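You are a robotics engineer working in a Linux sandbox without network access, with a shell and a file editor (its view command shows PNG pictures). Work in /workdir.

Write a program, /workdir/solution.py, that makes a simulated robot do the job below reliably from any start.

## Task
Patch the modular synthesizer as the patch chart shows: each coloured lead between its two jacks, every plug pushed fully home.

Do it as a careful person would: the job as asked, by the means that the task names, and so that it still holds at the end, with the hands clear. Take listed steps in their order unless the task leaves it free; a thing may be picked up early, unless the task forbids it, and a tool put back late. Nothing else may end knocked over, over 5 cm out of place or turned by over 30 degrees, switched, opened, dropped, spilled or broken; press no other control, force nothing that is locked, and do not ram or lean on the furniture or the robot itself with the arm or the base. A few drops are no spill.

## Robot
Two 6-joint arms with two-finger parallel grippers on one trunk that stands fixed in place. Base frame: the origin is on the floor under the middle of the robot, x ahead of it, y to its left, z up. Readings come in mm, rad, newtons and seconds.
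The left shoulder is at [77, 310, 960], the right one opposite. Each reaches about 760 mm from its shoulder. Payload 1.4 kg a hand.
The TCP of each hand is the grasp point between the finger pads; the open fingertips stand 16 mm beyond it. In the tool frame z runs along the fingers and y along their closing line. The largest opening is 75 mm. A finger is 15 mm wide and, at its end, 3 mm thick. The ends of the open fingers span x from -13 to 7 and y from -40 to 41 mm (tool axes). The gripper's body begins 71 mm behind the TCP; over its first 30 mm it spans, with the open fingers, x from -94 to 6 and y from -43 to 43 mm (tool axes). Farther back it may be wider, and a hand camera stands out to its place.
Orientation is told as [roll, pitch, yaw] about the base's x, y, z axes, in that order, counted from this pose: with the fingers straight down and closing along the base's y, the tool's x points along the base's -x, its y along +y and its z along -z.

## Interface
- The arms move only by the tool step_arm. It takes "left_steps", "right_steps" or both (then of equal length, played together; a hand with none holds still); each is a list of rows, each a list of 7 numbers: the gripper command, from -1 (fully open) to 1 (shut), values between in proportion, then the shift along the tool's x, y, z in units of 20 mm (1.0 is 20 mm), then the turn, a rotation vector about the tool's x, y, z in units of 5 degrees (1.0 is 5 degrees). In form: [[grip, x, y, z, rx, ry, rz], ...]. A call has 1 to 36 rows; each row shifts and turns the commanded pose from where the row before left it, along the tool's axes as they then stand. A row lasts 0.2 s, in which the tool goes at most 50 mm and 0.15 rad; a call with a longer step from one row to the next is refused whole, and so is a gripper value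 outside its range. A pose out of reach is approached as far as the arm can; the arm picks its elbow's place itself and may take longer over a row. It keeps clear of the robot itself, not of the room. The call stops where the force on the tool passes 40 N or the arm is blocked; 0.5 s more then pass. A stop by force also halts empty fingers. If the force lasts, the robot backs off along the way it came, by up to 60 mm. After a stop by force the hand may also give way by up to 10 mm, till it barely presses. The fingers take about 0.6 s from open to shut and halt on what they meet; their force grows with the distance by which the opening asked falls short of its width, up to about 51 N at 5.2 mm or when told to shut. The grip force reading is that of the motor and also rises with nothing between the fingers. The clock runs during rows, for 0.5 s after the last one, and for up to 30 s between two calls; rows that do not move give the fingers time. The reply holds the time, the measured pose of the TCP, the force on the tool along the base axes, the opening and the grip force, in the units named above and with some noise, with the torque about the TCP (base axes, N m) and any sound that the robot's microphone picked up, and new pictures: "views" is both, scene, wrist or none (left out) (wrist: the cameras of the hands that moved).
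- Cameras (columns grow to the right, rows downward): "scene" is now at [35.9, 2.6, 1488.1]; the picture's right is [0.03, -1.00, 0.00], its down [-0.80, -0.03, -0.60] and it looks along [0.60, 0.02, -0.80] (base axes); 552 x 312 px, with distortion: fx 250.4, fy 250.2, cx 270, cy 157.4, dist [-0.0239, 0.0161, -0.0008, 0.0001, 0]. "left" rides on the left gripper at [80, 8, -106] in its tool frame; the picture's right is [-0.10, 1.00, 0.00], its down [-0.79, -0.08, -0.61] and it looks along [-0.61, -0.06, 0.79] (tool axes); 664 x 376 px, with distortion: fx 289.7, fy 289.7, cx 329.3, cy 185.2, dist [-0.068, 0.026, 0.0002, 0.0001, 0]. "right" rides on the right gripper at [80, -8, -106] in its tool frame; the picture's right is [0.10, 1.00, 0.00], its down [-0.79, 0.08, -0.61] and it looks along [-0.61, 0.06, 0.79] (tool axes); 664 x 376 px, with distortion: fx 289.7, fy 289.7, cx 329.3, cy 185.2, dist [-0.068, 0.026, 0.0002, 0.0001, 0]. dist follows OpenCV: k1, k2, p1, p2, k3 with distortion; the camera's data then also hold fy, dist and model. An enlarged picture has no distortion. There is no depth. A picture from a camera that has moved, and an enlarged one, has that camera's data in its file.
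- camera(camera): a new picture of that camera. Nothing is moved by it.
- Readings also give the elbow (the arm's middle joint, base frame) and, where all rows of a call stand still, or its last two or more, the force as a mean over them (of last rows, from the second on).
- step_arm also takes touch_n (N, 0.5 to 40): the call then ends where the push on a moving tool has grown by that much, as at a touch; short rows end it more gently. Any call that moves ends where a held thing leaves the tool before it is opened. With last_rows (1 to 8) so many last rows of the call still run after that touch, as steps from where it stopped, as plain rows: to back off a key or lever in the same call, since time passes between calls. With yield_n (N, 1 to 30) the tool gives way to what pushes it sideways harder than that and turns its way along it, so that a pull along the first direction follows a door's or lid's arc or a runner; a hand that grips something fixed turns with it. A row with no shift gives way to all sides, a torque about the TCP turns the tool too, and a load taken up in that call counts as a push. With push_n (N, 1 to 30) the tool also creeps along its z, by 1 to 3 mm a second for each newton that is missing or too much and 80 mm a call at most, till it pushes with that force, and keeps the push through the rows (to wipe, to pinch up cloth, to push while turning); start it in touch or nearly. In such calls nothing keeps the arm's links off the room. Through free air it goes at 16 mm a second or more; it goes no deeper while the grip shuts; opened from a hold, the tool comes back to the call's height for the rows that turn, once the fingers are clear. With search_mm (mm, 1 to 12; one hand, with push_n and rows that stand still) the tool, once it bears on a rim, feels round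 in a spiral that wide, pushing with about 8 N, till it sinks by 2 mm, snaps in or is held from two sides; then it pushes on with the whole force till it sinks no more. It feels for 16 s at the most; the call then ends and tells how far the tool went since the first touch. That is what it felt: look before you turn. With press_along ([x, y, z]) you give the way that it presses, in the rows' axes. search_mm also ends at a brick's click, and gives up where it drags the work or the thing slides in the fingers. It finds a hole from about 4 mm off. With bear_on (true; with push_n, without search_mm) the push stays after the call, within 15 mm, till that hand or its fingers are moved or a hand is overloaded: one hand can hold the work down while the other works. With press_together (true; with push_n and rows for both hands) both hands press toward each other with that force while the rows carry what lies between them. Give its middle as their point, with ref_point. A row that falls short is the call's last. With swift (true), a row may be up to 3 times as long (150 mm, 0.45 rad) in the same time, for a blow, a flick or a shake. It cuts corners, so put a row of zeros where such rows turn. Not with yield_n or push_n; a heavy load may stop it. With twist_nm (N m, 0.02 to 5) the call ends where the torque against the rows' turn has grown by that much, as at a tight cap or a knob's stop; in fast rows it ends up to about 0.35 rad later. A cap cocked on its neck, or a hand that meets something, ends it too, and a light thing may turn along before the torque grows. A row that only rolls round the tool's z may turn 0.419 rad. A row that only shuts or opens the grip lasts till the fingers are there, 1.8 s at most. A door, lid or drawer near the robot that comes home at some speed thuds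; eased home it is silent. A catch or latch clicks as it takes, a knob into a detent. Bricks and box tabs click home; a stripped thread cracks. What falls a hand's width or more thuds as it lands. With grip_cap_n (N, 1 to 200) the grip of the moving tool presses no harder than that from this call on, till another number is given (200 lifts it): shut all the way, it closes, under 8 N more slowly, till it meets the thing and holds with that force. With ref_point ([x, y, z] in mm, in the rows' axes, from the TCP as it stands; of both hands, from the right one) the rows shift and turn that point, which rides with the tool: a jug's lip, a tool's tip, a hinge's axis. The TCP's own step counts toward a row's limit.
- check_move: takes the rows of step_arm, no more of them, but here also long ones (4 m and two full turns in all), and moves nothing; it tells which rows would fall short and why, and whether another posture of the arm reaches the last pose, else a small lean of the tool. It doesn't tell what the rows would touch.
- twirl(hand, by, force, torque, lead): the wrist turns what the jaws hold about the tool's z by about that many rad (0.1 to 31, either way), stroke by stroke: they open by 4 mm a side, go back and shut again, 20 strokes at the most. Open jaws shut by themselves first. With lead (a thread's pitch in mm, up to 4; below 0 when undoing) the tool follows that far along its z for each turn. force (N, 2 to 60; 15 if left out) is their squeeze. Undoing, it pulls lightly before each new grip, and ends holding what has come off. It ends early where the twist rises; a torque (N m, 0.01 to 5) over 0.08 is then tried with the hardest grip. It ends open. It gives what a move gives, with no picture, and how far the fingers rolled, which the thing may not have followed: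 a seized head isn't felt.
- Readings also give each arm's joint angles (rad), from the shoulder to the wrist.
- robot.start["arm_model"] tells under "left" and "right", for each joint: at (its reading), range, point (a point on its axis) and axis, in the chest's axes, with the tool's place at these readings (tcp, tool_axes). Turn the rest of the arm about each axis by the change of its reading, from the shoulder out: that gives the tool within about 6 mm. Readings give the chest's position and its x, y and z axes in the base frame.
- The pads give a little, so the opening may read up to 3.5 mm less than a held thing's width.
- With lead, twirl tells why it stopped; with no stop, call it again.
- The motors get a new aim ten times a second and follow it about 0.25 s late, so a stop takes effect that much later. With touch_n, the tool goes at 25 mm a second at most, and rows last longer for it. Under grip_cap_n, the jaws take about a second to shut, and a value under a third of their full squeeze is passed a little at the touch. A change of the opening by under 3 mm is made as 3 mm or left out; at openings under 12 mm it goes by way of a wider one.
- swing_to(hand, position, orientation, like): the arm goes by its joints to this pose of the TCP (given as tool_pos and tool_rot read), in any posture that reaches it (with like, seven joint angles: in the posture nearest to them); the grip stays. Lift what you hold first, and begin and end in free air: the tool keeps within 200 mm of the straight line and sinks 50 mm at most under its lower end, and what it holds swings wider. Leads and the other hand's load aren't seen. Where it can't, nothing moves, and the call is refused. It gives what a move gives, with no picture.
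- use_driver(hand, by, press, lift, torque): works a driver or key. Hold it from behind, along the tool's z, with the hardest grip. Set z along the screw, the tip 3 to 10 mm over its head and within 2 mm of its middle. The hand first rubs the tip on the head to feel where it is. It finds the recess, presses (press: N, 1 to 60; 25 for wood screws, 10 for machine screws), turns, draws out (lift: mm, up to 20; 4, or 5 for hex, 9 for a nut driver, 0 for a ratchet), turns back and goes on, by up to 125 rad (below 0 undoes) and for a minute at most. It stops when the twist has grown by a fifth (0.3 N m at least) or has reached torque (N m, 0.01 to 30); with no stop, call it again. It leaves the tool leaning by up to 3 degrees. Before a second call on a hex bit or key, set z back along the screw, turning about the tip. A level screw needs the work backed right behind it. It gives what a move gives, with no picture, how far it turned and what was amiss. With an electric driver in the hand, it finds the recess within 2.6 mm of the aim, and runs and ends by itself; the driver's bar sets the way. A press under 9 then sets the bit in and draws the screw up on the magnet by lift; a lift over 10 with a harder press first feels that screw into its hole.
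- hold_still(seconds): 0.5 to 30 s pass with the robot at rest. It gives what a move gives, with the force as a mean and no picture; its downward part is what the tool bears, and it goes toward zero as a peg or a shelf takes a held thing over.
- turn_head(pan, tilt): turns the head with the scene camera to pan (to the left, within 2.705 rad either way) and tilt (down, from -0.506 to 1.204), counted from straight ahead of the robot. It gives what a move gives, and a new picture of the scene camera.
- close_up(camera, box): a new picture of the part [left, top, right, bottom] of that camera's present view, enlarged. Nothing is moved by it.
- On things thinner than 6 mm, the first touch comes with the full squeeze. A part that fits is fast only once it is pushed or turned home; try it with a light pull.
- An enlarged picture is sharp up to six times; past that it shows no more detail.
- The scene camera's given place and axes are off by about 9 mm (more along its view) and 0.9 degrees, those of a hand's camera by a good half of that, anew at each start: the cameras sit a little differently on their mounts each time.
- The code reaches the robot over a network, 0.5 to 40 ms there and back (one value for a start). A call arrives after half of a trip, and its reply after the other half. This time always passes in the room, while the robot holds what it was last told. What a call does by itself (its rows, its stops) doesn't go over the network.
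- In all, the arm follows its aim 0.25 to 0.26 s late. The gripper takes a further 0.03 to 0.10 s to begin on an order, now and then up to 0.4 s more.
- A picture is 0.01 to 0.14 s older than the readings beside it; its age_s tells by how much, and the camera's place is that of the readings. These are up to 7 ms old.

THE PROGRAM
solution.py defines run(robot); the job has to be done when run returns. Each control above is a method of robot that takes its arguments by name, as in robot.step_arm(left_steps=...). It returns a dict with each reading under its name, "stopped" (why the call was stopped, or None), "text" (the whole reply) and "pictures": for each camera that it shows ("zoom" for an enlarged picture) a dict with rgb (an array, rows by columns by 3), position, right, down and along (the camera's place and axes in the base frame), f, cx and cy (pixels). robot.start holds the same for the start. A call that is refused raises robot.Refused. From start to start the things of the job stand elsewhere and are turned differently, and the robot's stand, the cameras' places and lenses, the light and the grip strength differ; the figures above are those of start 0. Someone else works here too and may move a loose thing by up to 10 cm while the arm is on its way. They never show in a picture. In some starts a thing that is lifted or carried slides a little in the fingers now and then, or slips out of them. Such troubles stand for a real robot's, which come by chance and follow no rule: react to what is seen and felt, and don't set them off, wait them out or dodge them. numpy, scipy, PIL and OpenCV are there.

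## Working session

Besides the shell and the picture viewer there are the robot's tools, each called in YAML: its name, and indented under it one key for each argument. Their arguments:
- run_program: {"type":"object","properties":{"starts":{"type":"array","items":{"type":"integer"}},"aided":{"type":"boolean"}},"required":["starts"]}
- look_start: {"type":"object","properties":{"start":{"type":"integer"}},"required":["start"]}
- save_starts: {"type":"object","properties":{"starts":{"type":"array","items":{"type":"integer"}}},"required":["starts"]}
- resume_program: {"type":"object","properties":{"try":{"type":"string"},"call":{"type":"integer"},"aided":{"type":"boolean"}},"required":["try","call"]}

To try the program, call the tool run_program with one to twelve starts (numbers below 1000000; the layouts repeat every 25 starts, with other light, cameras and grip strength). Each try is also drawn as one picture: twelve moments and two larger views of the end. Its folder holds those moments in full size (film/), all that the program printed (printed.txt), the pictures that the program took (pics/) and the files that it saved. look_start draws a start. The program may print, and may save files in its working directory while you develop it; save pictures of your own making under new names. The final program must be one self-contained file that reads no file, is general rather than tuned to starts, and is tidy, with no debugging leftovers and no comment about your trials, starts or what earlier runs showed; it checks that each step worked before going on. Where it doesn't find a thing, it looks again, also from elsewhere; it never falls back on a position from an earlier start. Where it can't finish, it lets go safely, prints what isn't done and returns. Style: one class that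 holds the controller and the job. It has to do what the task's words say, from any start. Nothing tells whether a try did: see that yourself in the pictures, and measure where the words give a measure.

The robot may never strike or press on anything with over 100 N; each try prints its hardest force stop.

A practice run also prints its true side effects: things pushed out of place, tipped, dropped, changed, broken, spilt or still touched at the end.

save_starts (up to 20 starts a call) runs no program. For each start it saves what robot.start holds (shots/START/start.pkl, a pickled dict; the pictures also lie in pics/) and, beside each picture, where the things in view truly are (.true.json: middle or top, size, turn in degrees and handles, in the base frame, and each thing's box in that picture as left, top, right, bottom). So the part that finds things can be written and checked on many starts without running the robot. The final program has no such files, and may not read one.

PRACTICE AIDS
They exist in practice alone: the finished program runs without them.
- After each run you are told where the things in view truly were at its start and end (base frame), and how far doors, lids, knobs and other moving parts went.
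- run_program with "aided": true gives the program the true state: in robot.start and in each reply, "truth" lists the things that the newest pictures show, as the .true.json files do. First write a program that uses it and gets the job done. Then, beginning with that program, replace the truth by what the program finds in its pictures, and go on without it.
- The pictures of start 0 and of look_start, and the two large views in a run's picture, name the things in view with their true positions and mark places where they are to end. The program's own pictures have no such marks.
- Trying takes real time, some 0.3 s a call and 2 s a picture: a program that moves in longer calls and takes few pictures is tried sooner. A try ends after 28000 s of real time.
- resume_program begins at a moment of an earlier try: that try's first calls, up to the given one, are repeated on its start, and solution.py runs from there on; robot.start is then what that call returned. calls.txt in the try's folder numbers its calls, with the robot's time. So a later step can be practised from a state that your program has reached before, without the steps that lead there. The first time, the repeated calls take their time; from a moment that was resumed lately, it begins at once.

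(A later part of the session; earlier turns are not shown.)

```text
   0.6  3.1] rot [ 0.1 -0.2 -0.3]
[334 t444]   synth by right [-1.3  0.6  0.4] [ 0.   0.2 -0.1] pin [-15.1 -50.1  35.4] [-40.6 -49.6  35.1] hd-1 pitch-0.8 TRUE [-43. -50.  36.] hd-1 tilt90 err [ 2.4  0.4 -0.9]
[335 t445]    ease r tip[-37.5 -51.2  25.5] lag[-3.6 -1.7  0.8] w11.1 miss[0.2 1.9 1. ]
[336 t445]   synth by right [ 0.1 -1.2  0.3] [ 0.1  0.3 -0.3] pin [ -8.5 -49.3  28.2] [-33.9 -49.5  28.1] hd0 pitch-0.3 TRUE [-37. -50.  29.] hd0 tilt89 err [ 3.1  0.5 -0.9]
[337 t446]    ease r tip[-31.9 -51.4  27.1] lag[-0.9 -0.   2.4] w11.1 miss[-0.7  0.2 -0.8]
[338 t446]   synth by right [ 0.2 -1.4  0.2] [ 0.1  0.2 -0.3] pin [ -3.  -49.4  30. ] [-28.5 -49.4  30. ] hd0 pitch-0.1 TRUE [-31. -50.  31.] hd0 tilt89 err [ 2.5  0.6 -1. ]
[339 t450]    stroke 13 0 True r tip[-16.5 -48.9  26.1] lag[10.1  2.5  1.1] w11.1[2.0, -0.1, 0.1] | l tip[19.2 21.3 72.9] lag[ 3.  -9.1 15.4] w0.0[-6.5, 1.1, 4.4]
[340 t450]   synth by right [-2.1  1.2  0.3] [0.1 0.3 0.1] pin [ 14.3 -49.5  29.9] [-11.2 -49.3  29. ] hd-0 pitch-2.0 TRUE [-14. -50.  30.] hd0 tilt91 err [ 2.8  0.7 -1. ]
[341 t451]  -> 0
[342 t452]    jaws 24 r tip[-15.3 -50.3  26.3] lag[ 1.2 -1.4  0.2] w24.1
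[342 t452] SEAT right 6 0
[344 t454]   synth by right [-0.3 -0.1  2.8] [ 0.1 -0.2 -0.4] 
[345 t455]    ease r tip[-15.7 -51.1  43.2] lag[-0.6  0.1  3.4] w24.1 miss[2.1 1.6 2.5]
[346 t456]    ease r tip[-13.4 -51.4  29.8] lag[-1.4 -2.7  0.5] w24.1 miss[-0.2  1.7  1.9]
[347 t457]    jaws 0 r tip[-13.6 -50.4  30.4] lag[-1.5 -1.7  0.9] w11.1
    > 348 heard: snap
[348 t461]    stroke 23.0 0 True r tip[-12.1 -50.2  30.8] lag[1.5 0.2 0.5] w11.1[5.7, 3.3, -4.2] | l tip[15.2 18.3 73.1] lag[ 3.3 -8.9 15.9] w0.0[-1.4, 0.3, 2.0]
[349 t462]    jaws 24 r tip[-13.3 -51.3  29.8] lag[ 0.3 -0.9 -0.5] w24.1
[349 t462]  -> None
[352 t465] SURVEY True synth [ 1.08 -0.25] -0.1 true (array([451.,  30.]), np.float64(0.0))
    jack 0 gap 1.7 True  TRUE [-13. 148.  30.] hd1 tilt90 err [-0.2  0.5  0. ]
    jack 5 gap 0.7 True  TRUE [-12. -16.  30.] hd-1 tilt90 err [-0.2 -0.5  0. ]
    jack 1 gap 0.8 True  TRUE [-12. 115.  30.] hd0 tilt91 err [-0.3  0.5  0. ]
    jack 2 gap 0.1 True  TRUE [-12.  82.  30.] hd0 tilt90 err [0.4 0.5 0. ]
    jack 4 gap -1.1 True  TRUE [-12.  16.  30.] hd1 tilt90 err [1.6 0.5 0. ]
    jack 7 gap -1.4 True  TRUE [-12. -82.  30.] hd-1 tilt90 err [ 1.9 -0.5  0. ]
    jack 6 gap 0.5 True  TRUE [-12. -50.  30.] hd0 tilt91 err [0.  0.5 0. ]
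    jack 8 gap -1.4 True  TRUE [ -12. -116.   30.] hd-1 tilt91 err [1.9 0.5 0. ]

start 12: the program ran to its end; ended at 503 s after 370 calls; force stops 1, the hardest at 40 N; side effects: none; picture: runs/028_start12/film.png
truly, at the start (base frame, mm): red patch lead middle [628.0, 23.0, 752.0]; patch plug middle [714.0, 42.0, 755.0], turned -92.0 degrees; patch plug middle [712.0, -2.0, 755.0], turned -92.0 degrees; yellow patch lead middle [630.0, 114.0, 752.0]; patch plug middle [717.0, 132.0, 755.0], turned -92.0 degrees; patch plug middle [715.0, 88.0, 755.0], turned -92.0 degrees; green patch lead middle [622.0, -157.0, 752.0]; patch plug middle [708.0, -138.0, 755.0], turned -92.0 degrees; patch plug middle [707.0, -182.0, 755.0], turned -92.0 degrees; blue patch lead middle [625.0, -67.0, 752.0]; patch plug middle [711.0, -48.0, 755.0], turned -92.0 degrees; patch plug middle [710.0, -92.0, 755.0], turned -92.0 degrees; modular synthesizer middle [494.0, -18.0, 791.0], turned -92.0 degrees; synthesizer work board middle [536.0, -19.0, 744.0], turned -92.0 degrees
truly, at the end (base frame, mm): red patch lead middle [377.0, 53.0, 786.0]; patch plug middle [446.0, 133.0, 783.0], turned 89.0 degrees; patch plug middle [440.0, -31.0, 783.0], turned 88.0 degrees; yellow patch lead middle [360.0, 83.0, 775.0]; patch plug middle [444.0, 67.0, 783.0], turned 88.0 degrees; patch plug middle [445.0, 101.0, 783.0], turned 88.0 degrees; green patch lead middle [367.0, -45.0, 776.0]; patch plug middle [441.0, 1.0, 783.0], turned 89.0 degrees; patch plug middle [438.0, -97.0, 783.0], turned 87.0 degrees; blue patch lead middle [359.0, -96.0, 778.0]; patch plug middle [438.0, -65.0, 783.0], turned 89.0 degrees; patch plug middle [437.0, -130.0,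 783.0], turned 87.0 degrees
UE [-30.4 -17.5  29. ] hd-2 tilt90 err [ 3.1  0.4 -0.6]
[353 t475]    ease l tip[-31.9 -17.1  25.5] lag[ 0.2 -0.2  1.2] w10.9 miss[-0.8 -0.3  0.3]
[354 t475]   synth by left [1.3 0.6 0.5] [0.1 0.1 0.1] pin [ -2.3 -16.7  28.1] [-27.8 -16.7  27.9] hd0 pitch-0.3 TRUE [-31.5 -16.6  29. ] hd-2 tilt90 err [ 3.7 -0.1 -1.1]
[355 t479]    stroke 13 0 True l tip[-20.6 -18.6  25.5] lag[ 6.4 -2.   1.4] w10.9[0.8, 0.4, -3.7] | r tip[ 14.  -86.3  71.5] lag[ 3.1  7.3 14.8] w0.0[-2.9, 0.4, 4.4]
[356 t479]   synth by left [-0.4 -0.9 -0.1] [ 0.1  0.4 -0.2] pin [ 10.6 -16.4  29.4] [-14.8 -16.7  28.6] hd1 pitch-1.7 TRUE [-18.4 -17.1  29. ] hd-1 tilt91 err [ 3.6  0.4 -0.4]
[357 t480]  -> 3.3515575106181004
[358 t481]    jaws 24 l tip[-20.1 -18.5  25.6] lag[0.4 0.1 0.1] w24.1
[358 t481] SEAT left 5 3.3515575106181004
[360 t483]   synth by left [0.2 0.  0.2] [ 0.1 -0.7  0.1] 
[361 t484]    ease l tip[-18.  -15.8  39.9] lag[ 0.9 -2.6  3.3] w24.1 miss[ 1.9 -0.8  3.3]
[362 t485]    ease l tip[-16.5 -14.   29.6] lag[-2.3  0.6  1.6] w24.1 miss[ 0.3 -2.5 -0.4]
[363 t486]    jaws 0 l tip[-16.1 -15.7  29.1] lag[-1.9 -1.1  1.1] w11.2
[364 t490]    stroke 23.0 1.4 True l tip[-14.3 -15.9  29.6] lag[ 0.4 -0.2  0.4] w10.9[0.6, -1.8, -2.0] | r tip[ 11.3 -84.3  71.3] lag[ 3.3  7.  14.8] w0.0[-0.9, -0.8, 0.7]
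[365 t494]    stroke 26.0 0 True l tip[-14.4 -17.2  29.3] lag[-0.1 -1.2 -0.3] w10.9[2.1, -1.1, 0.0] | r tip[  7.  -85.1  71.2] lag[ 3.1  3.8 14.1] w0.0[-4.3, -0.5, 5.5]
    > 366 heard: snap
[366 t498]    stroke 29.0 0 True l tip[-11.8 -17.7  29.4] lag[ 2.5 -0.5  0. ] w10.9[0.5, 2.1, 0.0] | r tip[  6.4 -85.8  71.5] lag[ 6.6  3.9 14.2] w0.0[3.7, -0.9, 3.0]
[367 t499]    jaws 24 l tip[-12.7 -18.3  29.8] lag[ 1.6 -1.1  0.4] w24.1
[367 t499]  -> None
[370 t503] SURVEY True synth [1.12 0.93] -0.2 true (array([453.03, -15.53]), np.float64(-2.0))
    jack 0 gap 1.0 True  TRUE [-12.2 148.2  30. ] hd-1 tilt90 err [-0.3  0.3  0. ]
    jack 5 gap 0.5 True  TRUE [-12.5 -15.9  30. ] hd-2 tilt90 err [ 0.4 -0.6  0. ]
    jack 1 gap 0.9 True  TRUE [-12.1 116.2  30. ] hd-2 tilt91 err [-0.3 -0.7  0. ]
    jack 2 gap -0.6 True  TRUE [-11.9  82.2  30. ] hd-2 tilt90 err [1.  0.3 0. ]
    jack 4 gap -1.2 True  TRUE [-12.6  16.1  30. ] hd-1 tilt90 err [2.2 0.4 0. ]
    jack 7 gap -1.3 True  TRUE [-12.2 -81.9  30. ] hd-3 tilt90 err [ 2.  -0.6  0. ]
    jack 6 gap 1.9 True  TRUE [-13.3 -50.   30. ] hd-1 tilt90 err [-0.1  0.5  0. ]
    jack 8 gap -1.2 True  TRUE [ -12. -115.   30.] hd-3 tilt90 err [ 1.7 -0.5  0. ]

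start 16: the program ran to its end; ended at 451 s after 335 calls; force stops 0; side effects: none; picture: runs/028_start16/film.png
truly, at the start (base frame, mm): red patch lead middle [624.0, 22.0, 752.0]; patch plug middle [709.0, 45.0, 755.0], turned -89.0 degrees; patch plug middle [710.0, 1.0, 755.0], turned -89.0 degrees; yellow patch lead middle [622.0, 112.0, 752.0]; patch plug middle [707.0, 135.0, 755.0], turned -89.0 degrees; patch plug middle [708.0, 91.0, 755.0], turned -89.0 degrees; green patch lead middle [628.0, -159.0, 752.0]; patch plug middle [713.0, -135.0, 755.0], turned -89.0 degrees; patch plug middle [714.0, -179.0, 755.0], turned -89.0 degrees; blue patch lead middle [626.0, -69.0, 752.0]; patch plug middle [711.0, -45.0, 755.0], turned -89.0 degrees; patch plug middle [712.0, -89.0, 755.0], turned -89.0 degrees; modular synthesizer middle [492.0, -26.0, 791.0], turned -89.0 degrees; synthesizer work board middle [535.0, -25.0, 744.0], turned -89.0 degrees
truly, at the end (base frame, mm): red patch lead middle [372.0, 37.0, 786.0]; patch plug middle [436.0, 121.0, 783.0], turned 92.0 degrees; patch plug middle [440.0, -44.0, 783.0], turned 91.0 degrees; yellow patch lead middle [353.0, 65.0, 774.0]; patch plug middle [437.0, 55.0, 783.0], turned 91.0 degrees; patch plug middle [437.0, 88.0, 783.0], turned 91.0 degrees; green patch lead middle [367.0, -61.0, 775.0]; patch plug middle [439.0, -11.0, 783.0], turned 92.0 degrees; patch plug middle [441.0, -110.0, 783.0], turned 90.0 degrees; blue patch lead middle [363.0, -112.0, 778.0]; patch plug middle [440.0, -77.0, 783.0], turned 92.0 degrees; patch plug middle [441.0, -143.0, 783.0], turned 90.0 degrees
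]
[317 t427]   synth by left [-1.2 -1.   0.5] [ 0.   0.4 -0.2] pin [-14.1 -11.8  34.3] [-39.6 -12.3  34.6] hd1 pitch0.6 TRUE [-40.2 -13.6  34. ] hd2 tilt90 err [0.6 1.2 0.6]
[318 t430]    ease l tip[-35.5 -17.9  26.8] lag[-0.1  3.1  1.7] w11.1 miss[-2.2  0.3  0. ]
[319 t430]   synth by left [0.5 0.7 0.7] [-0.   0.1 -0. ] pin [ -6.4 -18.6  29.1] [-31.9 -18.5  29. ] hd-0 pitch-0.2 TRUE [-32.4 -19.7  28. ] hd1 tilt91 err [0.4 1.2 1. ]
[320 t431]    ease l tip[-32.6 -16.1  26.6] lag[-0.4  2.2  1.3] w11.1 miss[0.  0.5 0.4]
[321 t431]   synth by left [0.7 0.3 0.7] [0.  0.1 0.1] pin [ -3.7 -16.2  28.8] [-29.2 -16.1  28.7] hd-0 pitch-0.2 TRUE [-30.3 -16.7  28. ] hd1 tilt91 err [1.1 0.6 0.7]
[322 t435]    stroke 13 0 True l tip[-21.6 -17.5  26.7] lag[ 7.  -0.7  1.9] w11.1[-0.6, 2.1, -0.1] | r tip[ 20.4 -91.5  73. ] lag[ 4.   4.8 14.2] w0.0[1.9, 0.3, 2.9]
[323 t435]   synth by left [-1.5 -1.1 -0. ] [ 0.1  0.4 -0.1] pin [  9.4 -16.1  30.1] [-16.1 -16.2  29.6] hd0 pitch-1.3 TRUE [-17.3 -17.   29. ] hd1 tilt92 err [1.2 0.8 0.6]
[324 t436]  -> 4.625778519679846
[325 t437]    jaws 24 l tip[-20.3 -16.1  27.1] lag[1.4 1.4 0.4] w24.0
[325 t437] SEAT left 5 4.625778519679846
[327 t438]   synth by left [ 0.8 -0.7  1.4] [-0.1 -0.3  0.1] 
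[328 t440]    ease l tip[-17.7 -16.   43.5] lag[1.9 0.  5. ] w24.0 miss[ 0.9 -1.2  0.9]
[329 t441]    ease l tip[-18.4 -15.7  27.7] lag[0.5 1.4 2.4] w24.0 miss[ 1.5 -1.5  2.6]
[330 t442]    jaws 0 l tip[-17.4 -17.1  28. ] lag[1.5 0.1 2.7] w11.2
    > 331 heard: snap
[331 t446]    stroke 23.0 2.6 True l tip[-10.9 -16.6  28.4] lag[3.8 0.5 0.3] w11.1[3.2, -4.4, -3.6] | r tip[ 15.6 -89.7  73.1] lag[ 1.4  5.4 14.7] w0.0[1.5, -0.1, 2.2]
[332 t447]    jaws 24 l tip[-12.3 -16.9  28.1] lag[2.4 0.2 0.1] w24.0
[332 t447]  -> None
[335 t451] SURVEY True synth [0.98 0.05] 0.0 true (array([451.01, -26.73]), np.float64(1.0))
    jack 0 gap 0.7 True  TRUE [-12.4 148.   30. ] hd2 tilt90 err [0.3 0.5 0. ]
    jack 5 gap 0.6 True  TRUE [-11.3 -17.1  30. ] hd1 tilt90 err [-0.8  0.6  0. ]
    jack 1 gap 0.9 True  TRUE [-12. 115.  30.] hd1 tilt91 err [-0.4  0.5  0. ]
    jack 2 gap -0.5 True  TRUE [-12.6  82.   30. ] hd1 tilt90 err [1.6 0.5 0. ]
    jack 4 gap -1.0 True  TRUE [-11.7  15.9  30. ] hd2 tilt90 err [1.2 0.6 0. ]
    jack 7 gap -1.2 True  TRUE [-11.5 -83.1  30. ] hd0 tilt90 err [1.2 0.6 0. ]
    jack 6 gap 0.8 True  TRUE [-11.9 -50.1  30. ] hd2 tilt90 err [-0.4  0.6  0. ]
    jack 8 gap -1.1 True  TRUE [ -12.  -116.1   30. ] hd0 tilt90 err [1.6 0.6 0. ]

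start 31: the program ran to its end; ended at 524 s after 402 calls; force stops 1, the hardest at 40 N; side effects: none; picture: runs/028_start31/film.png
truly, at the start (base frame, mm): red patch lead middle [625.0, 125.0, 752.0]; patch plug middle [710.0, 147.0, 755.0], turned -90.0 degrees; patch plug middle [710.0, 103.0, 755.0], turned -90.0 degrees; yellow patch lead middle [625.0, 215.0, 752.0]; patch plug middle [710.0, 237.0, 755.0], turned -90.0 degrees; patch plug middle [710.0, 193.0, 755.0], turned -90.0 degrees; green patch lead middle [625.0, -55.0, 752.0]; patch plug middle [710.0, -33.0, 755.0], turned -90.0 degrees; patch plug middle [710.0, -77.0, 755.0], turned -90.0 degrees; blue patch lead middle [625.0, 35.0, 752.0]; patch plug middle [710.0, 57.0, 755.0], turned -90.0 degrees; patch plug middle [710.0, 13.0, 755.0], turned -90.0 degrees; modular synthesizer middle [492.0, 80.0, 791.0], turned -90.0 degrees; synthesizer work board middle [535.0, 80.0, 744.0], turned -90.0 degrees
truly, at the end (base frame, mm): red patch lead middle [374.0, 146.0, 781.0]; patch plug middle [440.0, 228.0, 783.0], turned 91.0 degrees; patch plug middle [441.0, 64.0, 783.0], turned 89.0 degrees; yellow patch lead middle [357.0, 178.0, 766.0]; patch plug middle [439.0, 196.0, 783.0], turned -90.0 degrees; patch plug middle [440.0, 162.0, 783.0], turned -89.0 degrees; green patch lead middle [367.0, 48.0, 780.0]; patch plug middle [441.0, 96.0, 783.0], turned 91.0 degrees; patch plug middle [441.0, -2.0, 783.0], turned 89.0 degrees; blue patch lead middle [358.0, -2.0, 776.0]; patch plug middle [441.0, -35.0, 783.0], turned 90.0 degrees; patch plug middle [441.0, 30.0, 783.0], turned 76.0 degrees; modular synthesizer middle [495.0, 80.0, 791.0], turned -90.0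 degrees
2.1 0.9 1.6]
[384 t502]   synth by left [-0.5 -1.3  1.3] [ 0.  -0.8 -0.2] pin [-8.8 17.6 26.3] [-34.3  17.5  26.9] hd0 pitch1.4 TRUE [-35.  17.  26.] hd1 tilt90 err [0.7 0.5 0.9]
[385 t503]    ease l tip[-32.8  16.   30.4] lag[-0.6 -1.4  0.6] w11.0 miss[-1.3 -0.4 -0.9]
[386 t503]   synth by left [0.2 1.  0. ] [-0.  -0.2  0.2] pin [-3.  14.7 31.4] [-28.5  14.9  31.7] hd-0 pitch0.8 TRUE [-29.  15.  31.] hd0 tilt90 err [ 0.5 -0.1  0.7]
[387 t504]    ease l tip[-32.2  17.6  29.1] lag[ 1.1 -2.6  3.3] w11.0 miss[-0.5  0.3 -0.8]
[388 t504]   synth by left [0.3 0.6 0.5] [ 0.  -0.4  0.1] pin [-2.5 16.9 29.7] [-28.   16.9  30.1] hd-0 pitch0.8 TRUE [-29.  17.  29.] hd0 tilt90 err [ 1.  -0.1  1.1]
[389 t508]    stroke 13 0 True l tip[-21.2  16.1  29.3] lag[ 5.6 -2.1  0.9] w11.0[3.8, -2.4, -3.1] | r tip[ 18.9 -53.8  71.2] lag[ 3.7  9.3 17.5] w0.0[1.9, 2.0, 2.4]
[390 t508]   synth by left [-0.2 -0.3  0.8] [-0.  -0.3  0.1] pin [ 8.9 16.4 30.2] [-16.6  16.3  29.9] hd0 pitch-0.8 TRUE [-17.  16.  29.] hd1 tilt92 err [0.4 0.3 0.9]
[391 t509]  -> 5.063417273579978
[392 t510]    jaws 24 l tip[-21.1  16.1  29. ] lag[ 0.1  0.  -0.3] w24.0
[392 t510] SEAT left 4 5.063417273579978
[394 t512]   synth by left [-0.3 -0.9  1.7] [ 0.  -0.2  0.3] 
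[395 t513]    ease l tip[-19.1  16.1  43.8] lag[ 1.4 -0.3  2.5] w24.0 miss[ 0.6 -0.6  0.9]
[396 t514]    ease l tip[-20.9  18.4  28.5] lag[-0.8  2.4  0.5] w24.0 miss[ 2.3 -2.7  2.1]
[397 t515]    jaws 0 l tip[-20.8  16.6  28.9] lag[-0.7  0.6  0.9] w11.0
    > 398 heard: snap
[398 t519]    stroke 23.0 3.1 True l tip[-16.   15.5  29.2] lag[ 1.7 -1.1  0.2] w11.0[5.8, -3.9, -0.3] | r tip[ 14.  -50.2  71. ] lag[ 3.3 10.  18. ] w0.0[-3.4, -1.2, 4.7]
[399 t520]    jaws 24 l tip[-18.8  17.7  27.3] lag[-0.9  1.  -1.5] w24.0
[399 t520]  -> None
[402 t523] SURVEY True synth [2.75 0.22] 0.2 true (array([453.,  80.]), np.float64(0.0))
    jack 0 gap 0.7 True  TRUE [-13. 148.  30.] hd1 tilt90 err [0.8 0.5 0. ]
    jack 5 gap 0.8 True  TRUE [-12. -16.  30.] hd-1 tilt91 err [-0.3 -0.5  0. ]
    jack 1 gap 2.1 True  TRUE [-14. 116.  30.] hd0 tilt91 err [ 0.4 -0.5  0. ]
    jack 2 gap -1.1 True  TRUE [-13.  82.  30.] hd1 tilt90 err [2.6 0.5 0. ]
    jack 4 gap -1.1 True  TRUE [-12.  16.  30.] hd1 tilt91 err [1.6 0.5 0. ]
    jack 7 gap -1.3 True  TRUE [-12. -82.  30.] hd-1 tilt90 err [ 1.8 -0.5  0. ]
    jack 6 gap 0.8 True  TRUE [-12. -50.  30.] hd-14 tilt91 err [-0.3  0.5  0. ]
    jack 8 gap 0.6 True  TRUE [ -12. -115.   30.] hd0 tilt90 err [-0.1 -0.5  0. ]
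```

```bash
cd /workdir; wc -l part1.py part2.py dev.py; cat part2.py
```

```text
  503 part1.py
  855 part2.py
  112 dev.py
 1470 total


Pinch = namedtuple('Pinch', 'pose width way plug lead heading tilt')


class Patcher:
    ERROR_SIZES = np.r_[[0.03] * 3, [0.05] * 3, [0.002] * 3, [0.008] * 3, [12.0] * 3, [0.007] * 3, [1.0] * 3]
    HOLD = inv(pose(attitude(0, 30), (-17, 0, -2)) @ pose(p=-TIP))
    HEAD_POSES = [(0, 0.92), (0.3, 0.95), (-0.3, 0.95), (0, 0.8)]
    ROCKING = [(0, 0, 0), (0, 0, 9), (0, 9, 0), (0, 0, -9), (0, -9, 0)]

    def __init__(self, robot):
        self.robot = robot
        self.state = robot.start
        chest = pose(np.array(self.state['chest axes']).T, self.state['chest position'])
        self.base, self.limits, self.mount, self.views = {}, {}, {}, dict(self.state['pictures'])
        for hand in SIDE:
            model = self.state['arm_model'][hand]
            self.base[hand] = chest @ pose(p=(*model['point'][0][:2], model['point'][1][2]))
            self.limits[hand] = np.delete(model['range'], 2, 0).T + [[0.04], [-0.04]]
            self.mount[hand] = inv(self.reading(hand)) @ camera_pose(self.views[hand])
        self.command = {hand: self.reading(hand) for hand in SIDE}
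        self.grip = {hand: -1.0 for hand in SIDE}
        self.wound, self.halted = {hand: np.zeros(6) for hand in SIDE}, set()
        self.errors = {hand: np.zeros(len(self.ERROR_SIZES)) for hand in SIDE}
        self.sightings = {hand: [] for hand in SIDE}
        self.synth = self.board = self.head = self.chart = None
        self.head_error = np.eye(4)
        self.loose, self.gaps, self.seated, self.snapped = {}, {}, set(), False
        self.seating_force, self.full_pushes = 23.0, [0] * len(JACK_Y)
        self.tries, self.attempts = dict.fromkeys(HUES, 0), {colour: [] for colour in HUES}

    # ---- arm model

    def reading(self, hand):
        R = Rotation.from_euler('xyz', self.state[hand + '_tool_rot']).as_matrix()
        return pose(R @ FINGERS_DOWN, self.state[hand + '_tool_pos'])

    def joints(self, hand, T=None):
        return inverse(inv(self.base[hand]) @ (self.reading(hand) if T is None else T), SIDE[hand])[0]

    def modelled_tool(self, hand, q, torque, errors):
        return shifted(self.base[hand] @ forward(q + errors[:6] + errors[6:12] * torque, SIDE[hand]), errors[12:15])

    def true_pose(self, hand, T=None):
        q = self.joints(hand, T)
        return self.modelled_tool(hand, q, gravity_torques(q, SIDE[hand]), self.errors[hand])

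    def camera_in_tool(self, hand, errors=None):
        return nudge(self.mount[hand], (self.errors[hand] if errors is None else errors)[15:])

    def camera(self, hand):
        return self.true_pose(hand) @ self.camera_in_tool(hand)

    def calibrate(self, hand, camera):
        """Fit the arm's joint offsets and sag to all camera poses that were measured against the synth."""
        q = self.joints(hand)
        self.sightings[hand].append((q, gravity_torques(q, SIDE[hand]), camera))

        def cost(u):
            errors, terms = u * self.ERROR_SIZES, [u]
            mount = inv(self.camera_in_tool(hand, errors))
            for q, torque, seen in self.sightings[hand]:
                D = inv(self.modelled_tool(hand, q, torque, errors)) @ seen @ mount
                terms += [D[:3, 3] / 0.8, cv2.Rodrigues(D[:3, :3])[0].ravel() / 0.005]
            return np.concatenate(terms)

        fit = least_squares(cost, self.errors[hand] / self.ERROR_SIZES, max_nfev=4)
        self.errors[hand] = fit.x * self.ERROR_SIZES

    def stretch(self, hand, T):
        return inverse(inv(shifted(self.base[hand], self.errors[hand][12:15])) @ T, SIDE[hand])[1]

    def solve(self, hand, T):
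        """Joint readings that put the tool truly at the poses T, and the room left to the arm's limits."""
        errors = self.errors[hand]
        q, stretch = inverse(inv(shifted(self.base[hand], errors[12:15])) @ T, SIDE[hand])
        q = q - errors[:6]
        if q.ndim == 1:
            q = q - errors[6:12] * gravity_torques(q, SIDE[hand])
        low, high = self.limits[hand]
        room = np.minimum(MAX_STRETCH - stretch, T[..., 0, :] @ [*HAND_CAMERA, 1] - STAND_FRONT) / 100
        return q, np.minimum(room, np.minimum(q - low, high - q).min(-1))

    def reaches(self, hand, T):
        return self.solve(hand, T)[1] > 0

    def posture(self, hand, q):
        q = np.clip(q, *self.limits[hand])
        q[2] = max(q[2], 0.36)
        return self.base[hand] @ forward(q, SIDE[hand])

    def command_for(self, hand, T):
        return self.posture(hand, self.solve(hand, T)[0])

    def aim(self, hand):
        return self.true_pose(hand, self.command[hand])

    # ---- motion

    def call(self, name, **arguments):
        reply = getattr(self.robot, name)(**arguments)
        if 'left_tool_pos' in reply:
            self.state = reply
        self.snapped |= 'heard: snap' in reply['text']
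        return reply

    def play(self, commands, rest=0, **options):
        """Send the hands together through their commanded poses, one a row; tells whether all rows ran."""
        rows, here = {hand: [] for hand in commands}, dict(self.command)
        for i in range(max(map(len, commands.values())) + rest):
            steps = {}
            for hand, poses in commands.items():
                A, B = here[hand], poses[min(i, len(poses) - 1)]
                wound = self.wound[hand] + 0.7 * (self.joints(hand, B) - self.joints(hand, A))
                self.wound[hand], here[hand] = np.clip(wound, -JOINT_PLAY, JOINT_PLAY), B
                steps[hand] = A[:3, :3], turn_of(A[:3, :3].T @ B[:3, :3]), B[:3, 3] - A[:3, 3]
            count = 1 + int(max(max(norm(shift) / 49, norm(swing) / 0.148) for _, swing, shift in steps.values()))
            for hand, (R, swing, shift) in steps.items():
                rows[hand] += [np.r_[self.grip[hand], (R @ turn(swing * k / count)).T @ shift / count / 20,
                                     swing / count / np.radians(5)].tolist() for k in range(count)]
        for first in range(0, max(map(len, rows.values())), 36):
            reply = self.call('step_arm', **{hand + '_steps': rows[hand][first:first + 36] for hand in rows}, **options)
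            if reply['stopped'] or 'out of reach' in reply['text']:
                self.command.update({hand: self.reading(hand) for hand in commands})
                self.halted.update(SIDE if reply['stopped'] else commands)
                return False
        self.command = here
        return True

    def line(self, hand, targets, step):
        """Commanded poses along straight lines through true poses."""
        here, commands = self.aim(hand), []
        for target in targets:
            swing, shift = turn_of(here[:3, :3].T @ target[:3, :3]), target[:3, 3] - here[:3, 3]
            count = 1 + int(max(norm(shift) / step, norm(swing) / 0.135))
            commands += [self.command_for(hand, shifted(nudge(here, np.r_[swing * part, 0, 0, 0]), shift * part))
                         for part in np.arange(1, count + 1) / count]
            here = target
        return commands

    def settling(self, targets):
        """Rows of rest after a move: an arm that is nearly straight sways for a while."""
        return int(np.clip(max(self.stretch(hand, T) - 465 for hand, T in targets.items()) / 5, 0, 6))

    def move(self, paths, step=40.0, rest=0):
        rest += self.settling({hand: targets[-1] for hand, targets in paths.items()})
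        return self.play({hand: self.line(hand, targets, step) for hand, targets in paths.items()}, rest)

    def above(self, hand, T, height):
        """A pose over another one; a high one is drawn in toward the shoulder if it would stretch the arm."""
        T = shifted(T, height * UP)
        inward = (self.base[hand][:3, 3] - T[:3, 3]) * [1, 1, 0]
        return shifted(T, np.clip(self.stretch(hand, T) - 480, 0, max(height - 50, 0)) * inward / norm(inward))

    def miss(self, hand, T):
        return T[:3, 3] - self.true_pose(hand)[:3, 3]

    def approach(self, hand, T):
        """Commands for a short, slow move that make up for the joints' lag, and for their friction where they turn back."""
        need = self.solve(hand, T)[0] - self.joints(hand)
        need += np.sign(need) * np.minimum(1.5 * np.abs(need), JOINT_PLAY - np.sign(need) * self.wound[hand])
        q, count = self.joints(hand, self.command[hand]), 1 + int(norm(self.miss(hand, T)) / 14)
        return [self.posture(hand, q + need * (i + 1) / count) for i in range(count)]

    def ease(self, targets):
        return self.play({hand: self.approach(hand, T) for hand, T in targets.items()}, self.settling(targets) // 2)

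    def loaded(self, hand, command, force, offset=(0, 0, 0)):
        """A command changed so that the soft arm, held where it is, presses with a force at or beside its fingertips."""
        errors, q = self.errors[hand], self.joints(hand)
        q = q + errors[:6] + errors[6:12] * gravity_torques(q, SIDE[hand])
        frames, axes = link_frames(q, SIDE[hand])
        force, offset = np.array([force, offset]) @ self.base[hand][:3, :3]
        point = apply(forward(q, SIDE[hand]), TIP) + offset
        torque = [axis @ np.cross(point - frame[:3, 3], force) / 1000 for frame, axis in zip(frames, axes)]
        return self.posture(hand, self.joints(hand, command) + torque / JOINT_STIFFNESS)

    def set_jaws(self, hand, width):
        self.grip[hand] = float(np.clip(1 - width / 37.5, -1, 1))

    def jaws(self, hand, width, **options):
        self.set_jaws(hand, width)
        self.play({hand: [self.command[hand]]}, **options)
        return self.width(hand)

    def width(self, hand):
        return self.state[hand + '_gripper_width']

    def park(self, hands=tuple(SIDE)):
        """Lift the hands straight up, then take them out of the head camera's view."""
        for _ in range(3):
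            paths = {}
            for hand in hands:
                here, parked = self.aim(hand), pose(attitude(0, 10), (280, 430 * SIDE[hand], 960))
                if norm(here[:3, 3] - parked[:3, 3]) > 20:
                    rise = 0 if self.synth is None else max(0, 130 - apply(inv(self.synth) @ here, TIP)[2])
                    outward = 0.6 * rise * SIDE[hand] * (self.width(hand) < 1)
                    paths[hand] = [shifted(self.above(hand, here, rise), (0, outward, 0)), parked]
            if not paths or self.move(paths):
                break
        for hand in self.halted.intersection(hands):
            self.anchor(hand)

    def anchor(self, hand):
        """After a stop the commanded pose is known only roughly: set it anew where the hand stands."""
        T = self.command[hand] = self.reading(hand)
        self.halted.remove(hand)
        try:
            self.call('swing_to', hand=hand, position=T[:3, 3].tolist(), like=list(self.state[hand + '_joint angles']),
                      orientation=Rotation.from_matrix(T[:3, :3] @ FINGERS_DOWN).as_euler('xyz').tolist())
        except self.robot.Refused:
            pass

    # ---- the bench

    def at(self, heading, tilt, point, synth=None, roll=0):
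        """The tool pose with the fingertips at a point of the synth's frame."""
        return (self.synth if synth is None else synth) @ pose(attitude(heading, tilt, roll), point) @ pose(p=-TIP)

    def grounded(self, T, height):
        """A tool pose lowered or raised till the fingertips are that far over the board or the table."""
        tip = apply(T, TIP)
        return shifted(T, (self.ground(tip) + height - tip[2]) * UP)

    def on_ground(self, points, height=0.0):
        """Points seen by the head, slid along their sight lines to a height over the board or the table."""
        eye, points = self.head[:3, 3], np.asarray(points)

        def slid(z):
            return eye + (points - eye) * ((eye[2] - z - height) / (eye[2] - points[..., 2]))[..., None]

        return slid(self.ground(slid(self.board[2, 3] + BOARD_Z)))

    def ground(self, points, margin=0):
        x, y, _ = np.moveaxis(apply(inv(self.board), points), -1, 0)
        on_board = (np.abs(y) < 210 + margin) & (np.abs(x - 85) < 220 + margin)
        return self.board[2, 3] + np.where(on_board, BOARD_Z, TABLE_Z)

    def clearance(self, poses, width, plugs):
        """The gripper's least distance from the synth and the ground, and that of its fingers from lesser things."""
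        points = np.einsum('nij,mj->nmi', poses[:, :3, :3], hand_points(width)) + poses[:, None, :3, 3]
        local, height = apply(inv(self.synth), points), points[..., 2] - self.ground(points, 4)
        body = [box_distance(local, (-2, -177, -50), (CASE_D + 2, 177, CASE_H + 2)),
                box_distance(local, (48, -160, 0), (70, 160, 84)), height[:, 24:]]
        fingers = [np.where(height[:, :8] < -5, -1, 99)]
        fingers += [box_distance(local[:, :20], (-45, JACK_Y[jack] - 7, 22), (0, JACK_Y[jack] + 7, 38))
                    for jack in self.gaps]
        fingers += [box_distance(apply(inv(plug), points[:, :12]), (-PLUG_L - 6, -6, -30), (PIN_L, 6, 6))
                    for plug in plugs]
        return np.hstack(body).min(1), np.hstack(fingers).min(1)

    def out_of_sight(self, hand, poses, point):
        """Whether the synth hides a point from a hand's camera while the hand hovers over these poses."""
        eyes = (poses @ self.mount[hand])[:, :3, 3] + HOVER * UP
        sight = apply(inv(self.synth), point + (eyes - point) * np.linspace(0.1, 1, 10)[:, None, None])
        return box_distance(sight, (0, -177, -50), (CASE_D, 177, 80)).min(0) < 8

    # ---- seeing

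    def zoom(self, camera, points, margin=0):
        """An enlarged picture of points given in the camera's frame."""
        view = self.views[camera]
        size = np.array(view['rgb'].shape[1::-1], float)
        uv = np.clip(project(view, points), 0, size)
        half = np.maximum((np.ptp(uv, axis=0) / 2 + margin) / size, 1 / 12).max().clip(0, 0.5) * size
        middle = np.clip((uv.min(0) + uv.max(0)) / 2, half, size - half)
        box = [float(value) for value in (*(middle - half), *(middle + half))]
        return self.call('close_up', camera=camera, box=box)['pictures']['zoom']

    def look_at(self, frame, *ranges):
        return self.zoom('scene', apply(inv(self.head) @ frame, list(itertools.product(*ranges))))

    def turn_head(self, pan, tilt):
        view = self.call('turn_head', pan=pan, tilt=tilt)['pictures']['scene']
        self.head = camera_pose(view) @ self.head_error
        return view

    def find_synth(self):
        """Find the synth for the first time, and learn from it how the head's camera is tilted."""
        for head_pose in self.HEAD_POSES:
            view = self.turn_head(*head_pose)
            for guess in search_top(view, self.head, (710, 750, 790))[:6:2]:
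                picture = self.look_at(guess, (0, CASE_D), (-200, 200), (0, CASE_H))
                T, count, _ = track_synth(picture, search_panel(picture, inv(self.head) @ guess, 40))
                if count > 170:
< truncated lines 292-592 >
...nch.pose, pinch.width):
            return False
        expected = apply(pinch.pose, HEEL - [2, 0, 0]) + 2 * UP
        found = self.sight_cable(hand, colour, expected, pinch.way)
        if found is None:
            return False
        T = shifted(pinch.pose, found - expected - min(found[2] - expected[2], 8) * UP)
        if not (self.ease({hand: shifted(T, 14 * UP)}) and self.ease({hand: shifted(T, -4 * UP)})):
            return False
        return self.miss(hand, T)[2] > -12 and 0.7 < self.jaws(hand, 0, grip_cap_n=25) < 6

    def tow(self, hand, targets):
        """Carry a pinched cable in short stretches, but no farther once it pulls back on the hand."""
        commands = self.line(hand, targets, 20)
        for first in range(0, len(commands), 2):
            if not self.play({hand: commands[first:first + 2]}) or norm(self.miss(hand, self.aim(hand))) > 16:
                return False
        return True

    def shift_lead(self, colour, hand, pinch, near):
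        """Draw a pinched cable over the others, so that its plug comes to lie free."""
        heading, tilt = pinch.heading, pinch.tilt
        x, y = self.plan_spot(colour, hand, pinch.plug, pinch.lead, near)
        start = apply(inv(self.synth) @ pinch.pose, TIP)
        height = 55 if start[0] < 0 else 110
        path = [shifted(self.true_pose(hand), height * UP)]
        path += [self.at(heading, tilt, (x, along, height)) for along in (start[1], y)]
        if self.tow(hand, path):
            self.move({hand: [self.grounded(path[-1], 6)]}, 18)
        else:
            self.move({hand: [self.true_pose(hand), self.grounded(self.true_pose(hand), 15)]}, 18)

    def fetch_lead(self, colour, hand, pinch):
        """Carry a hanging lead round the synth, and lay it out on the side of the hand that is to plug it in."""
        side, heading, tilt = SIDE[hand], pinch.heading, pinch.tilt
        x = min(apply(inv(self.synth) @ pinch.pose, TIP)[0], 140)
        carry = [self.above(hand, pinch.pose, height) for height in (45, 120)]
        carry += [self.at(heading, tilt, (x, 250 * side, 280)), self.at(heading, tilt, (0, 260 * side, 280))]
        drop, near = np.array([-15, 260 * side]), 280 * side
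        if not self.can_finish(colour, hand):
            drop, near = np.array([-60, -85 * side]), -85 * side
            carry += [self.at(heading, 45, (drop[0], y, 300)) for y in (200 * side, drop[1])]
        end = self.plan_spot(colour, hand, pinch.plug, pinch.lead, near)
        lower = [self.at(heading, tilt, (*point, z)) for point, z in ((drop, 150), ((drop + end) / 2, 70), (end, 25))]
        if self.move({hand: carry}, 28):
            self.move({hand: lower + [self.grounded(lower[-1], 6)]}, 18)

    def lay_lead(self, colour, hand, pinch):
        """Pinch the cable, and lay the lead where its plugs can be taken, apart from each other."""
        partner, x = self.partner(colour, pinch.plug), apply(inv(self.synth) @ pinch.pose, TIP)[0]
        if self.take_cable(colour, hand, pinch):
            if len(self.open_jacks(colour)) == 1 or (partner is not None and max(partner[0], x) < CASE_D):
                self.shift_lead(colour, hand, pinch, partner[1])
            else:
                self.fetch_lead(colour, hand, pinch)
        self.jaws(hand, 22)

    def holds_plug(self, hand):
        return 9 < self.width(hand) < 13.5

    def take_plug(self, colour, hand, plug):
        if not self.hover(colour, hand, plug @ inv(self.HOLD), 22):
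            return False
        plug = self.sight_plug(hand, colour, plug)
        if plug is None:
            return False
        roll = (np.arctan2(plug[2, 1], plug[2, 2]) + np.pi / 4) % (np.pi / 2) - np.pi / 4
        R = (level(plug)[:3, :3] @ turn([0, np.clip(-plug[2, 0], -0.05, 0.26), 0])
             @ turn([np.sign(roll) * np.clip(2 * (abs(roll) - 0.3), 0, 0.45), 0, 0]))
        grasp = pose(R, apply(plug, PLUG_MIDDLE) - R @ PLUG_MIDDLE) @ inv(self.HOLD)
        self.ease({hand: shifted(grasp, 16 * UP)})
        if norm(self.miss(hand, grasp)[:2]) > 3:
            self.ease({hand: shifted(grasp, 12 * UP)})
        self.ease({hand: grasp})
        if self.miss(hand, grasp)[2] < -5:
            return False
        self.jaws(hand, 0, grip_cap_n=200)
        return self.holds_plug(hand)

    def carry_plug(self, hand, T):
        """Go over the other leads, and round the synth's corner, to a tool pose."""
        ends = [(end, apply(inv(self.synth) @ end, TIP)) for end in (self.aim(hand), T)]
        over = [shifted(end, (58 - z) * UP) for end, (_, _, z) in ends]
        corners = [self.at(0, 30, (-47, np.clip(y, -205, 205), 58)) for _, (x, y, _) in ends if x > -40 and abs(y) > 177]
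        return self.move({hand: [over[0], *corners, over[1], T]}, 24, rest=1) and self.holds_plug(hand)

    def pin_place(self, hand, jack, held, synth):
        """The pin's tip, counted from the jack's mouth."""
        return apply(inv(synth) @ self.true_pose(hand) @ held, [PIN_L, 0, 0]) - [0, JACK_Y[jack], JACK_Z]

    def guide_pin(self, hand, jack, held, synth, offset):
        """Line the held plug's pin up just before the jack's mouth, by sight; gives the synth as last seen."""
        mouth = (0, JACK_Y[jack] + offset[0], JACK_Z + offset[1])
        for step in range(7):
            synth = self.sight_synth(hand, synth)
            if synth is None or not self.in_place(synth):
                return None
            frame = pose(level(synth)[:3, :3], apply(synth, mouth))
            plug = inv(frame) @ self.true_pose(hand) @ held
            pin = apply(plug, [PIN_L, 0, 0])
            askew = norm(turn_of(plug[:3, :3])[1:]) > 0.04
            if step == 6 or (not askew and -5.5 < pin[0] < 0 and np.hypot(pin[1], pin[2]) < 0.7 + 0.15 * step):
                return synth
            far = askew or np.hypot(pin[1], pin[2]) > 4
            self.ease({hand: frame @ pose(p=(-PIN_L - 7, 0, 0)) @ inv(held) if far else
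                       shifted(self.true_pose(hand), frame[:3, :3] @ ((max(pin[0], -3.5), 0, 0) - pin)
                               - max(pin[0] + 2, 0) * frame[:3, 0])})

    def in_place(self, synth):
        return np.abs((inv(self.synth) @ synth)[:3, 3]).max() < 28

    def hold_synth(self, hand, holds):
        """Set a hand's shut fingertips down on the synth's top, at the first of these poses that the other arm allows."""
        if any(norm(self.miss(hand, hold)) < 9 for hold in holds):
            return True
        self.set_jaws(hand, 0)
        for hold in holds:
            path = [shifted(self.above(hand, hold, height), (0, 0.7 * (height - 20) * SIDE[hand], 0)) for height in (70, 35, 20)]
            if (self.move({hand: path}, rest=1) and self.ease({hand: shifted(hold, 8 * UP)})
                    and self.ease({hand: shifted(hold, -3 * UP)})):
                return True
        return False

    def stroke(self, hand, lead_in, way, force, travel):
        """Press the gripped plug along its pin, rock it and ease off, with the other hand's weight on the synth."""
        other, down = OTHER[hand], -(UP + 0.1 * way)
        top = shifted(self.reading(other), -3 * UP)
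        weight = 24 * min(1, MAX_LAG / norm((self.loaded(other, top, 24 * down) - top)[:3, 3]))
        ramp = [(part, (0, 0, 0)) for part in np.arange(1, 6) / 6]
        parts = ramp + [(1, offset) for offset in self.ROCKING] + ramp[::-1] + [(0, (0, 0, 0))]
        pushes = [self.loaded(hand, shifted(lead_in[-1], min(i / 5, 1) * travel * way), part * force * way, offset)
                  for i, (part, offset) in enumerate(parts)]
        shares = [0.1] * len(lead_in) + [min(1, 0.1 + 1.2 * part) for part, _ in parts]
        return self.play({hand: lead_in + pushes, other: [self.loaded(other, top, share * weight * down) for share in shares]})

    def start_plug(self, colour, hand, jack):
        """Press the held plug's pin into its jack till it sticks there; gives the gap left, or None."""
        synth, offset = self.sight_synth(hand), np.array([0.2, -0.8])
        plans = {} if synth is None or not self.in_place(synth) else self.plan_seating(jack, 6, level(synth))
        if hand not in plans or not self.hold_synth(OTHER[hand], plans[hand][1]):
            return None
        for _ in range(6):
            held = self.sight_held(hand, colour)
            if held is None or norm(turn_of((inv(self.HOLD) @ held)[:3, :3])) > 0.28:
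                return None
            synth = self.guide_pin(hand, jack, held, synth, offset)
            if synth is None:
                return None
            way, pin = level(synth)[:3, 0], self.pin_place(hand, jack, held, synth)
            for force in (13, 16, 19):
                touch = self.approach(hand, shifted(self.true_pose(hand), max(1 - pin[0], 0) * way))
                self.stroke(hand, touch, way, force, 0)
                seen = self.sight_synth(hand, synth)
                synth = synth if seen is None else seen
                pin = self.pin_place(hand, jack, held, synth)
                entered = pin[0] > 5 or (pin[0] > 2 and norm(pin[1:]) < 1.5)
                if pin[0] > 6.5 or not entered:
                    break
            if entered:
                self.move({hand: [self.true_pose(hand)]})
                return max(PIN_L - pin[0], 0)
            offset = np.clip(offset - 0.4 * pin[1:], -2, 2)
            self.ease({hand: shifted(self.true_pose(hand), -8 * way)})
        return None

    def put_down(self, colour, hand, plug):
        """Lay the held plug on a free spot."""
        partner, lead = self.partner(colour, plug), -apply(inv(self.HOLD), TIP)[0]
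        x, y = self.plan_spot(colour, hand, plug, lead, 280 * SIDE[hand] if partner is None else partner[1])
        self.carry_plug(hand, self.grounded(self.at(0, 30, (x, y, 0)), 7))

    def plug_in(self, colour, hand, plug, jack):
        """Take a lying plug to its jack and seat it; one that has no jack or won't enter is laid down again."""
        self.snapped, gap = False, None
        if self.take_plug(colour, hand, plug):
            if jack is not None and self.carry_plug(hand, self.at(0, 30, (-PIN_L - 33, JACK_Y[jack], JACK_Z - 2))):
                gap = self.start_plug(colour, hand, jack)
            if gap is None and self.width(hand) > 2:
                self.park([OTHER[hand]])
                self.put_down(colour, hand, plug)
        self.jaws(hand, 24)
        if gap is not None and self.snapped:
            self.seated.add(jack)
        elif gap is not None and hand in self.plan_seating(jack, gap):
            self.seat(hand, jack, gap)

    def seat(self, hand, jack, gap):
        """Grip a started plug from behind, and push it home in ever firmer strokes."""
        other, push = OTHER[hand], self.plan_seating(jack, gap)[hand][0]
        self.set_jaws(hand, 24)
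        first = shifted(self.aim(hand), 45 * UP) if norm(self.miss(hand, push)) < 50 else shifted(push, 110 * UP)
        synth = self.sight_synth(hand) if self.move({hand: [first, shifted(push, 40 * UP)]}, rest=1) else None
        plans = {} if synth is None or not self.in_place(synth) else self.plan_seating(jack, gap, level(synth))
        if hand not in plans or not self.hold_synth(other, plans[hand][1]):
            return
        push, way = plans[hand][0], level(synth)[:3, 0]
        self.ease({hand: shifted(push, 14 * UP)})
        self.ease({hand: push})
        self.snapped = False
        self.jaws(hand, 0, grip_cap_n=200)
        if self.holds_plug(hand):
            start = {each: self.true_pose(each) for each in SIDE}
            for force in np.arange(self.seating_force, 36, 3):
                travel = max(gap - 2 + self.miss(hand, start[hand]) @ way, 0)
                ran = self.stroke(hand, [self.reading(hand)], way, force, travel)
                if self.snapped:
                    self.seating_force = np.clip(force - 3, 23, 29)
                    self.seated.add(jack)
                if (self.snapped or not ran or norm(self.miss(other, start[other])) > 12
                        or norm(self.miss(hand, start[hand])) > gap + 6):
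                    break
            else:
                self.full_pushes[jack] += 1
        self.jaws(hand, 24)

    def next_step(self):
        """Do the most pressing thing that is left; tells whether there was any."""
        colours = [colour for colour in self.chart if self.tries[colour] < 14]
        for colour in colours:
            for jack in self.chart[colour]:
                if jack in self.gaps and not self.is_home(jack):
                    self.seated.discard(jack)
                    for hand in sorted(self.plan_seating(jack, self.gaps[jack]), key=lambda hand: -SIDE[hand] * JACK_Y[jack]):
                        self.tries[colour] += 1
                        self.seat(hand, jack, max(self.gaps[jack], 0))
                        return True
        colours = [colour for colour in colours if self.open_jacks(colour)]
        begun = [colour for colour in colours if len(self.open_jacks(colour)) == 1 or any(
            apply(inv(self.synth), plug[:3, 3])[0] < CASE_D for plug in self.loose[colour])]
        for group in (begun, colours):
            for planner, step in ((self.plan_grasps, self.plug_in), (self.plan_pinches, self.lay_lead)):
                plans = [(colour, *min(found, key=lambda plan: plan[0])) for colour in group for found in [planner(colour)] if found]
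                # A lead that has to change sides goes first, with those in its way, while the far side is free.
                first = {hand for colour, _, hand, *_ in plans if not self.can_finish(colour, hand)}
                if plans:
                    colour, _, *plan = min(plans, key=lambda plan: (plan[2] not in first, plan[1]))
                    self.tries[colour] += 1
                    step(colour, *plan)
                    return True
        return False

    def prepare(self):
        self.park()
        if not self.find_synth():
            return 'the synthesizer was not found'
        if not self.find_chart():
            return 'the patch chart could not be read'
        if not self.measure_arms():
            return 'the hand cameras did not find the synthesizer'
        return None

    def patch(self):
        """Work till nothing more can be planned; if the job isn't done then, look from another side."""
        for head_pose in self.HEAD_POSES[1:] + self.HEAD_POSES[:1]:
            while self.survey() and self.next_step():
                pass
            if all(self.is_home(jack) for jacks in self.chart.values() for jack in jacks):
                return
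            self.turn_head(*head_pose)

    def run(self):
        trouble = self.prepare()
        if trouble:
            return print('Not done:', trouble)
        self.patch()
        for colour, jacks in self.chart.items():
            for jack in jacks:
                if not self.is_home(jack):
                    print(f'Not done: the {colour} plug is not home in jack {jack + 1} from the left')
```

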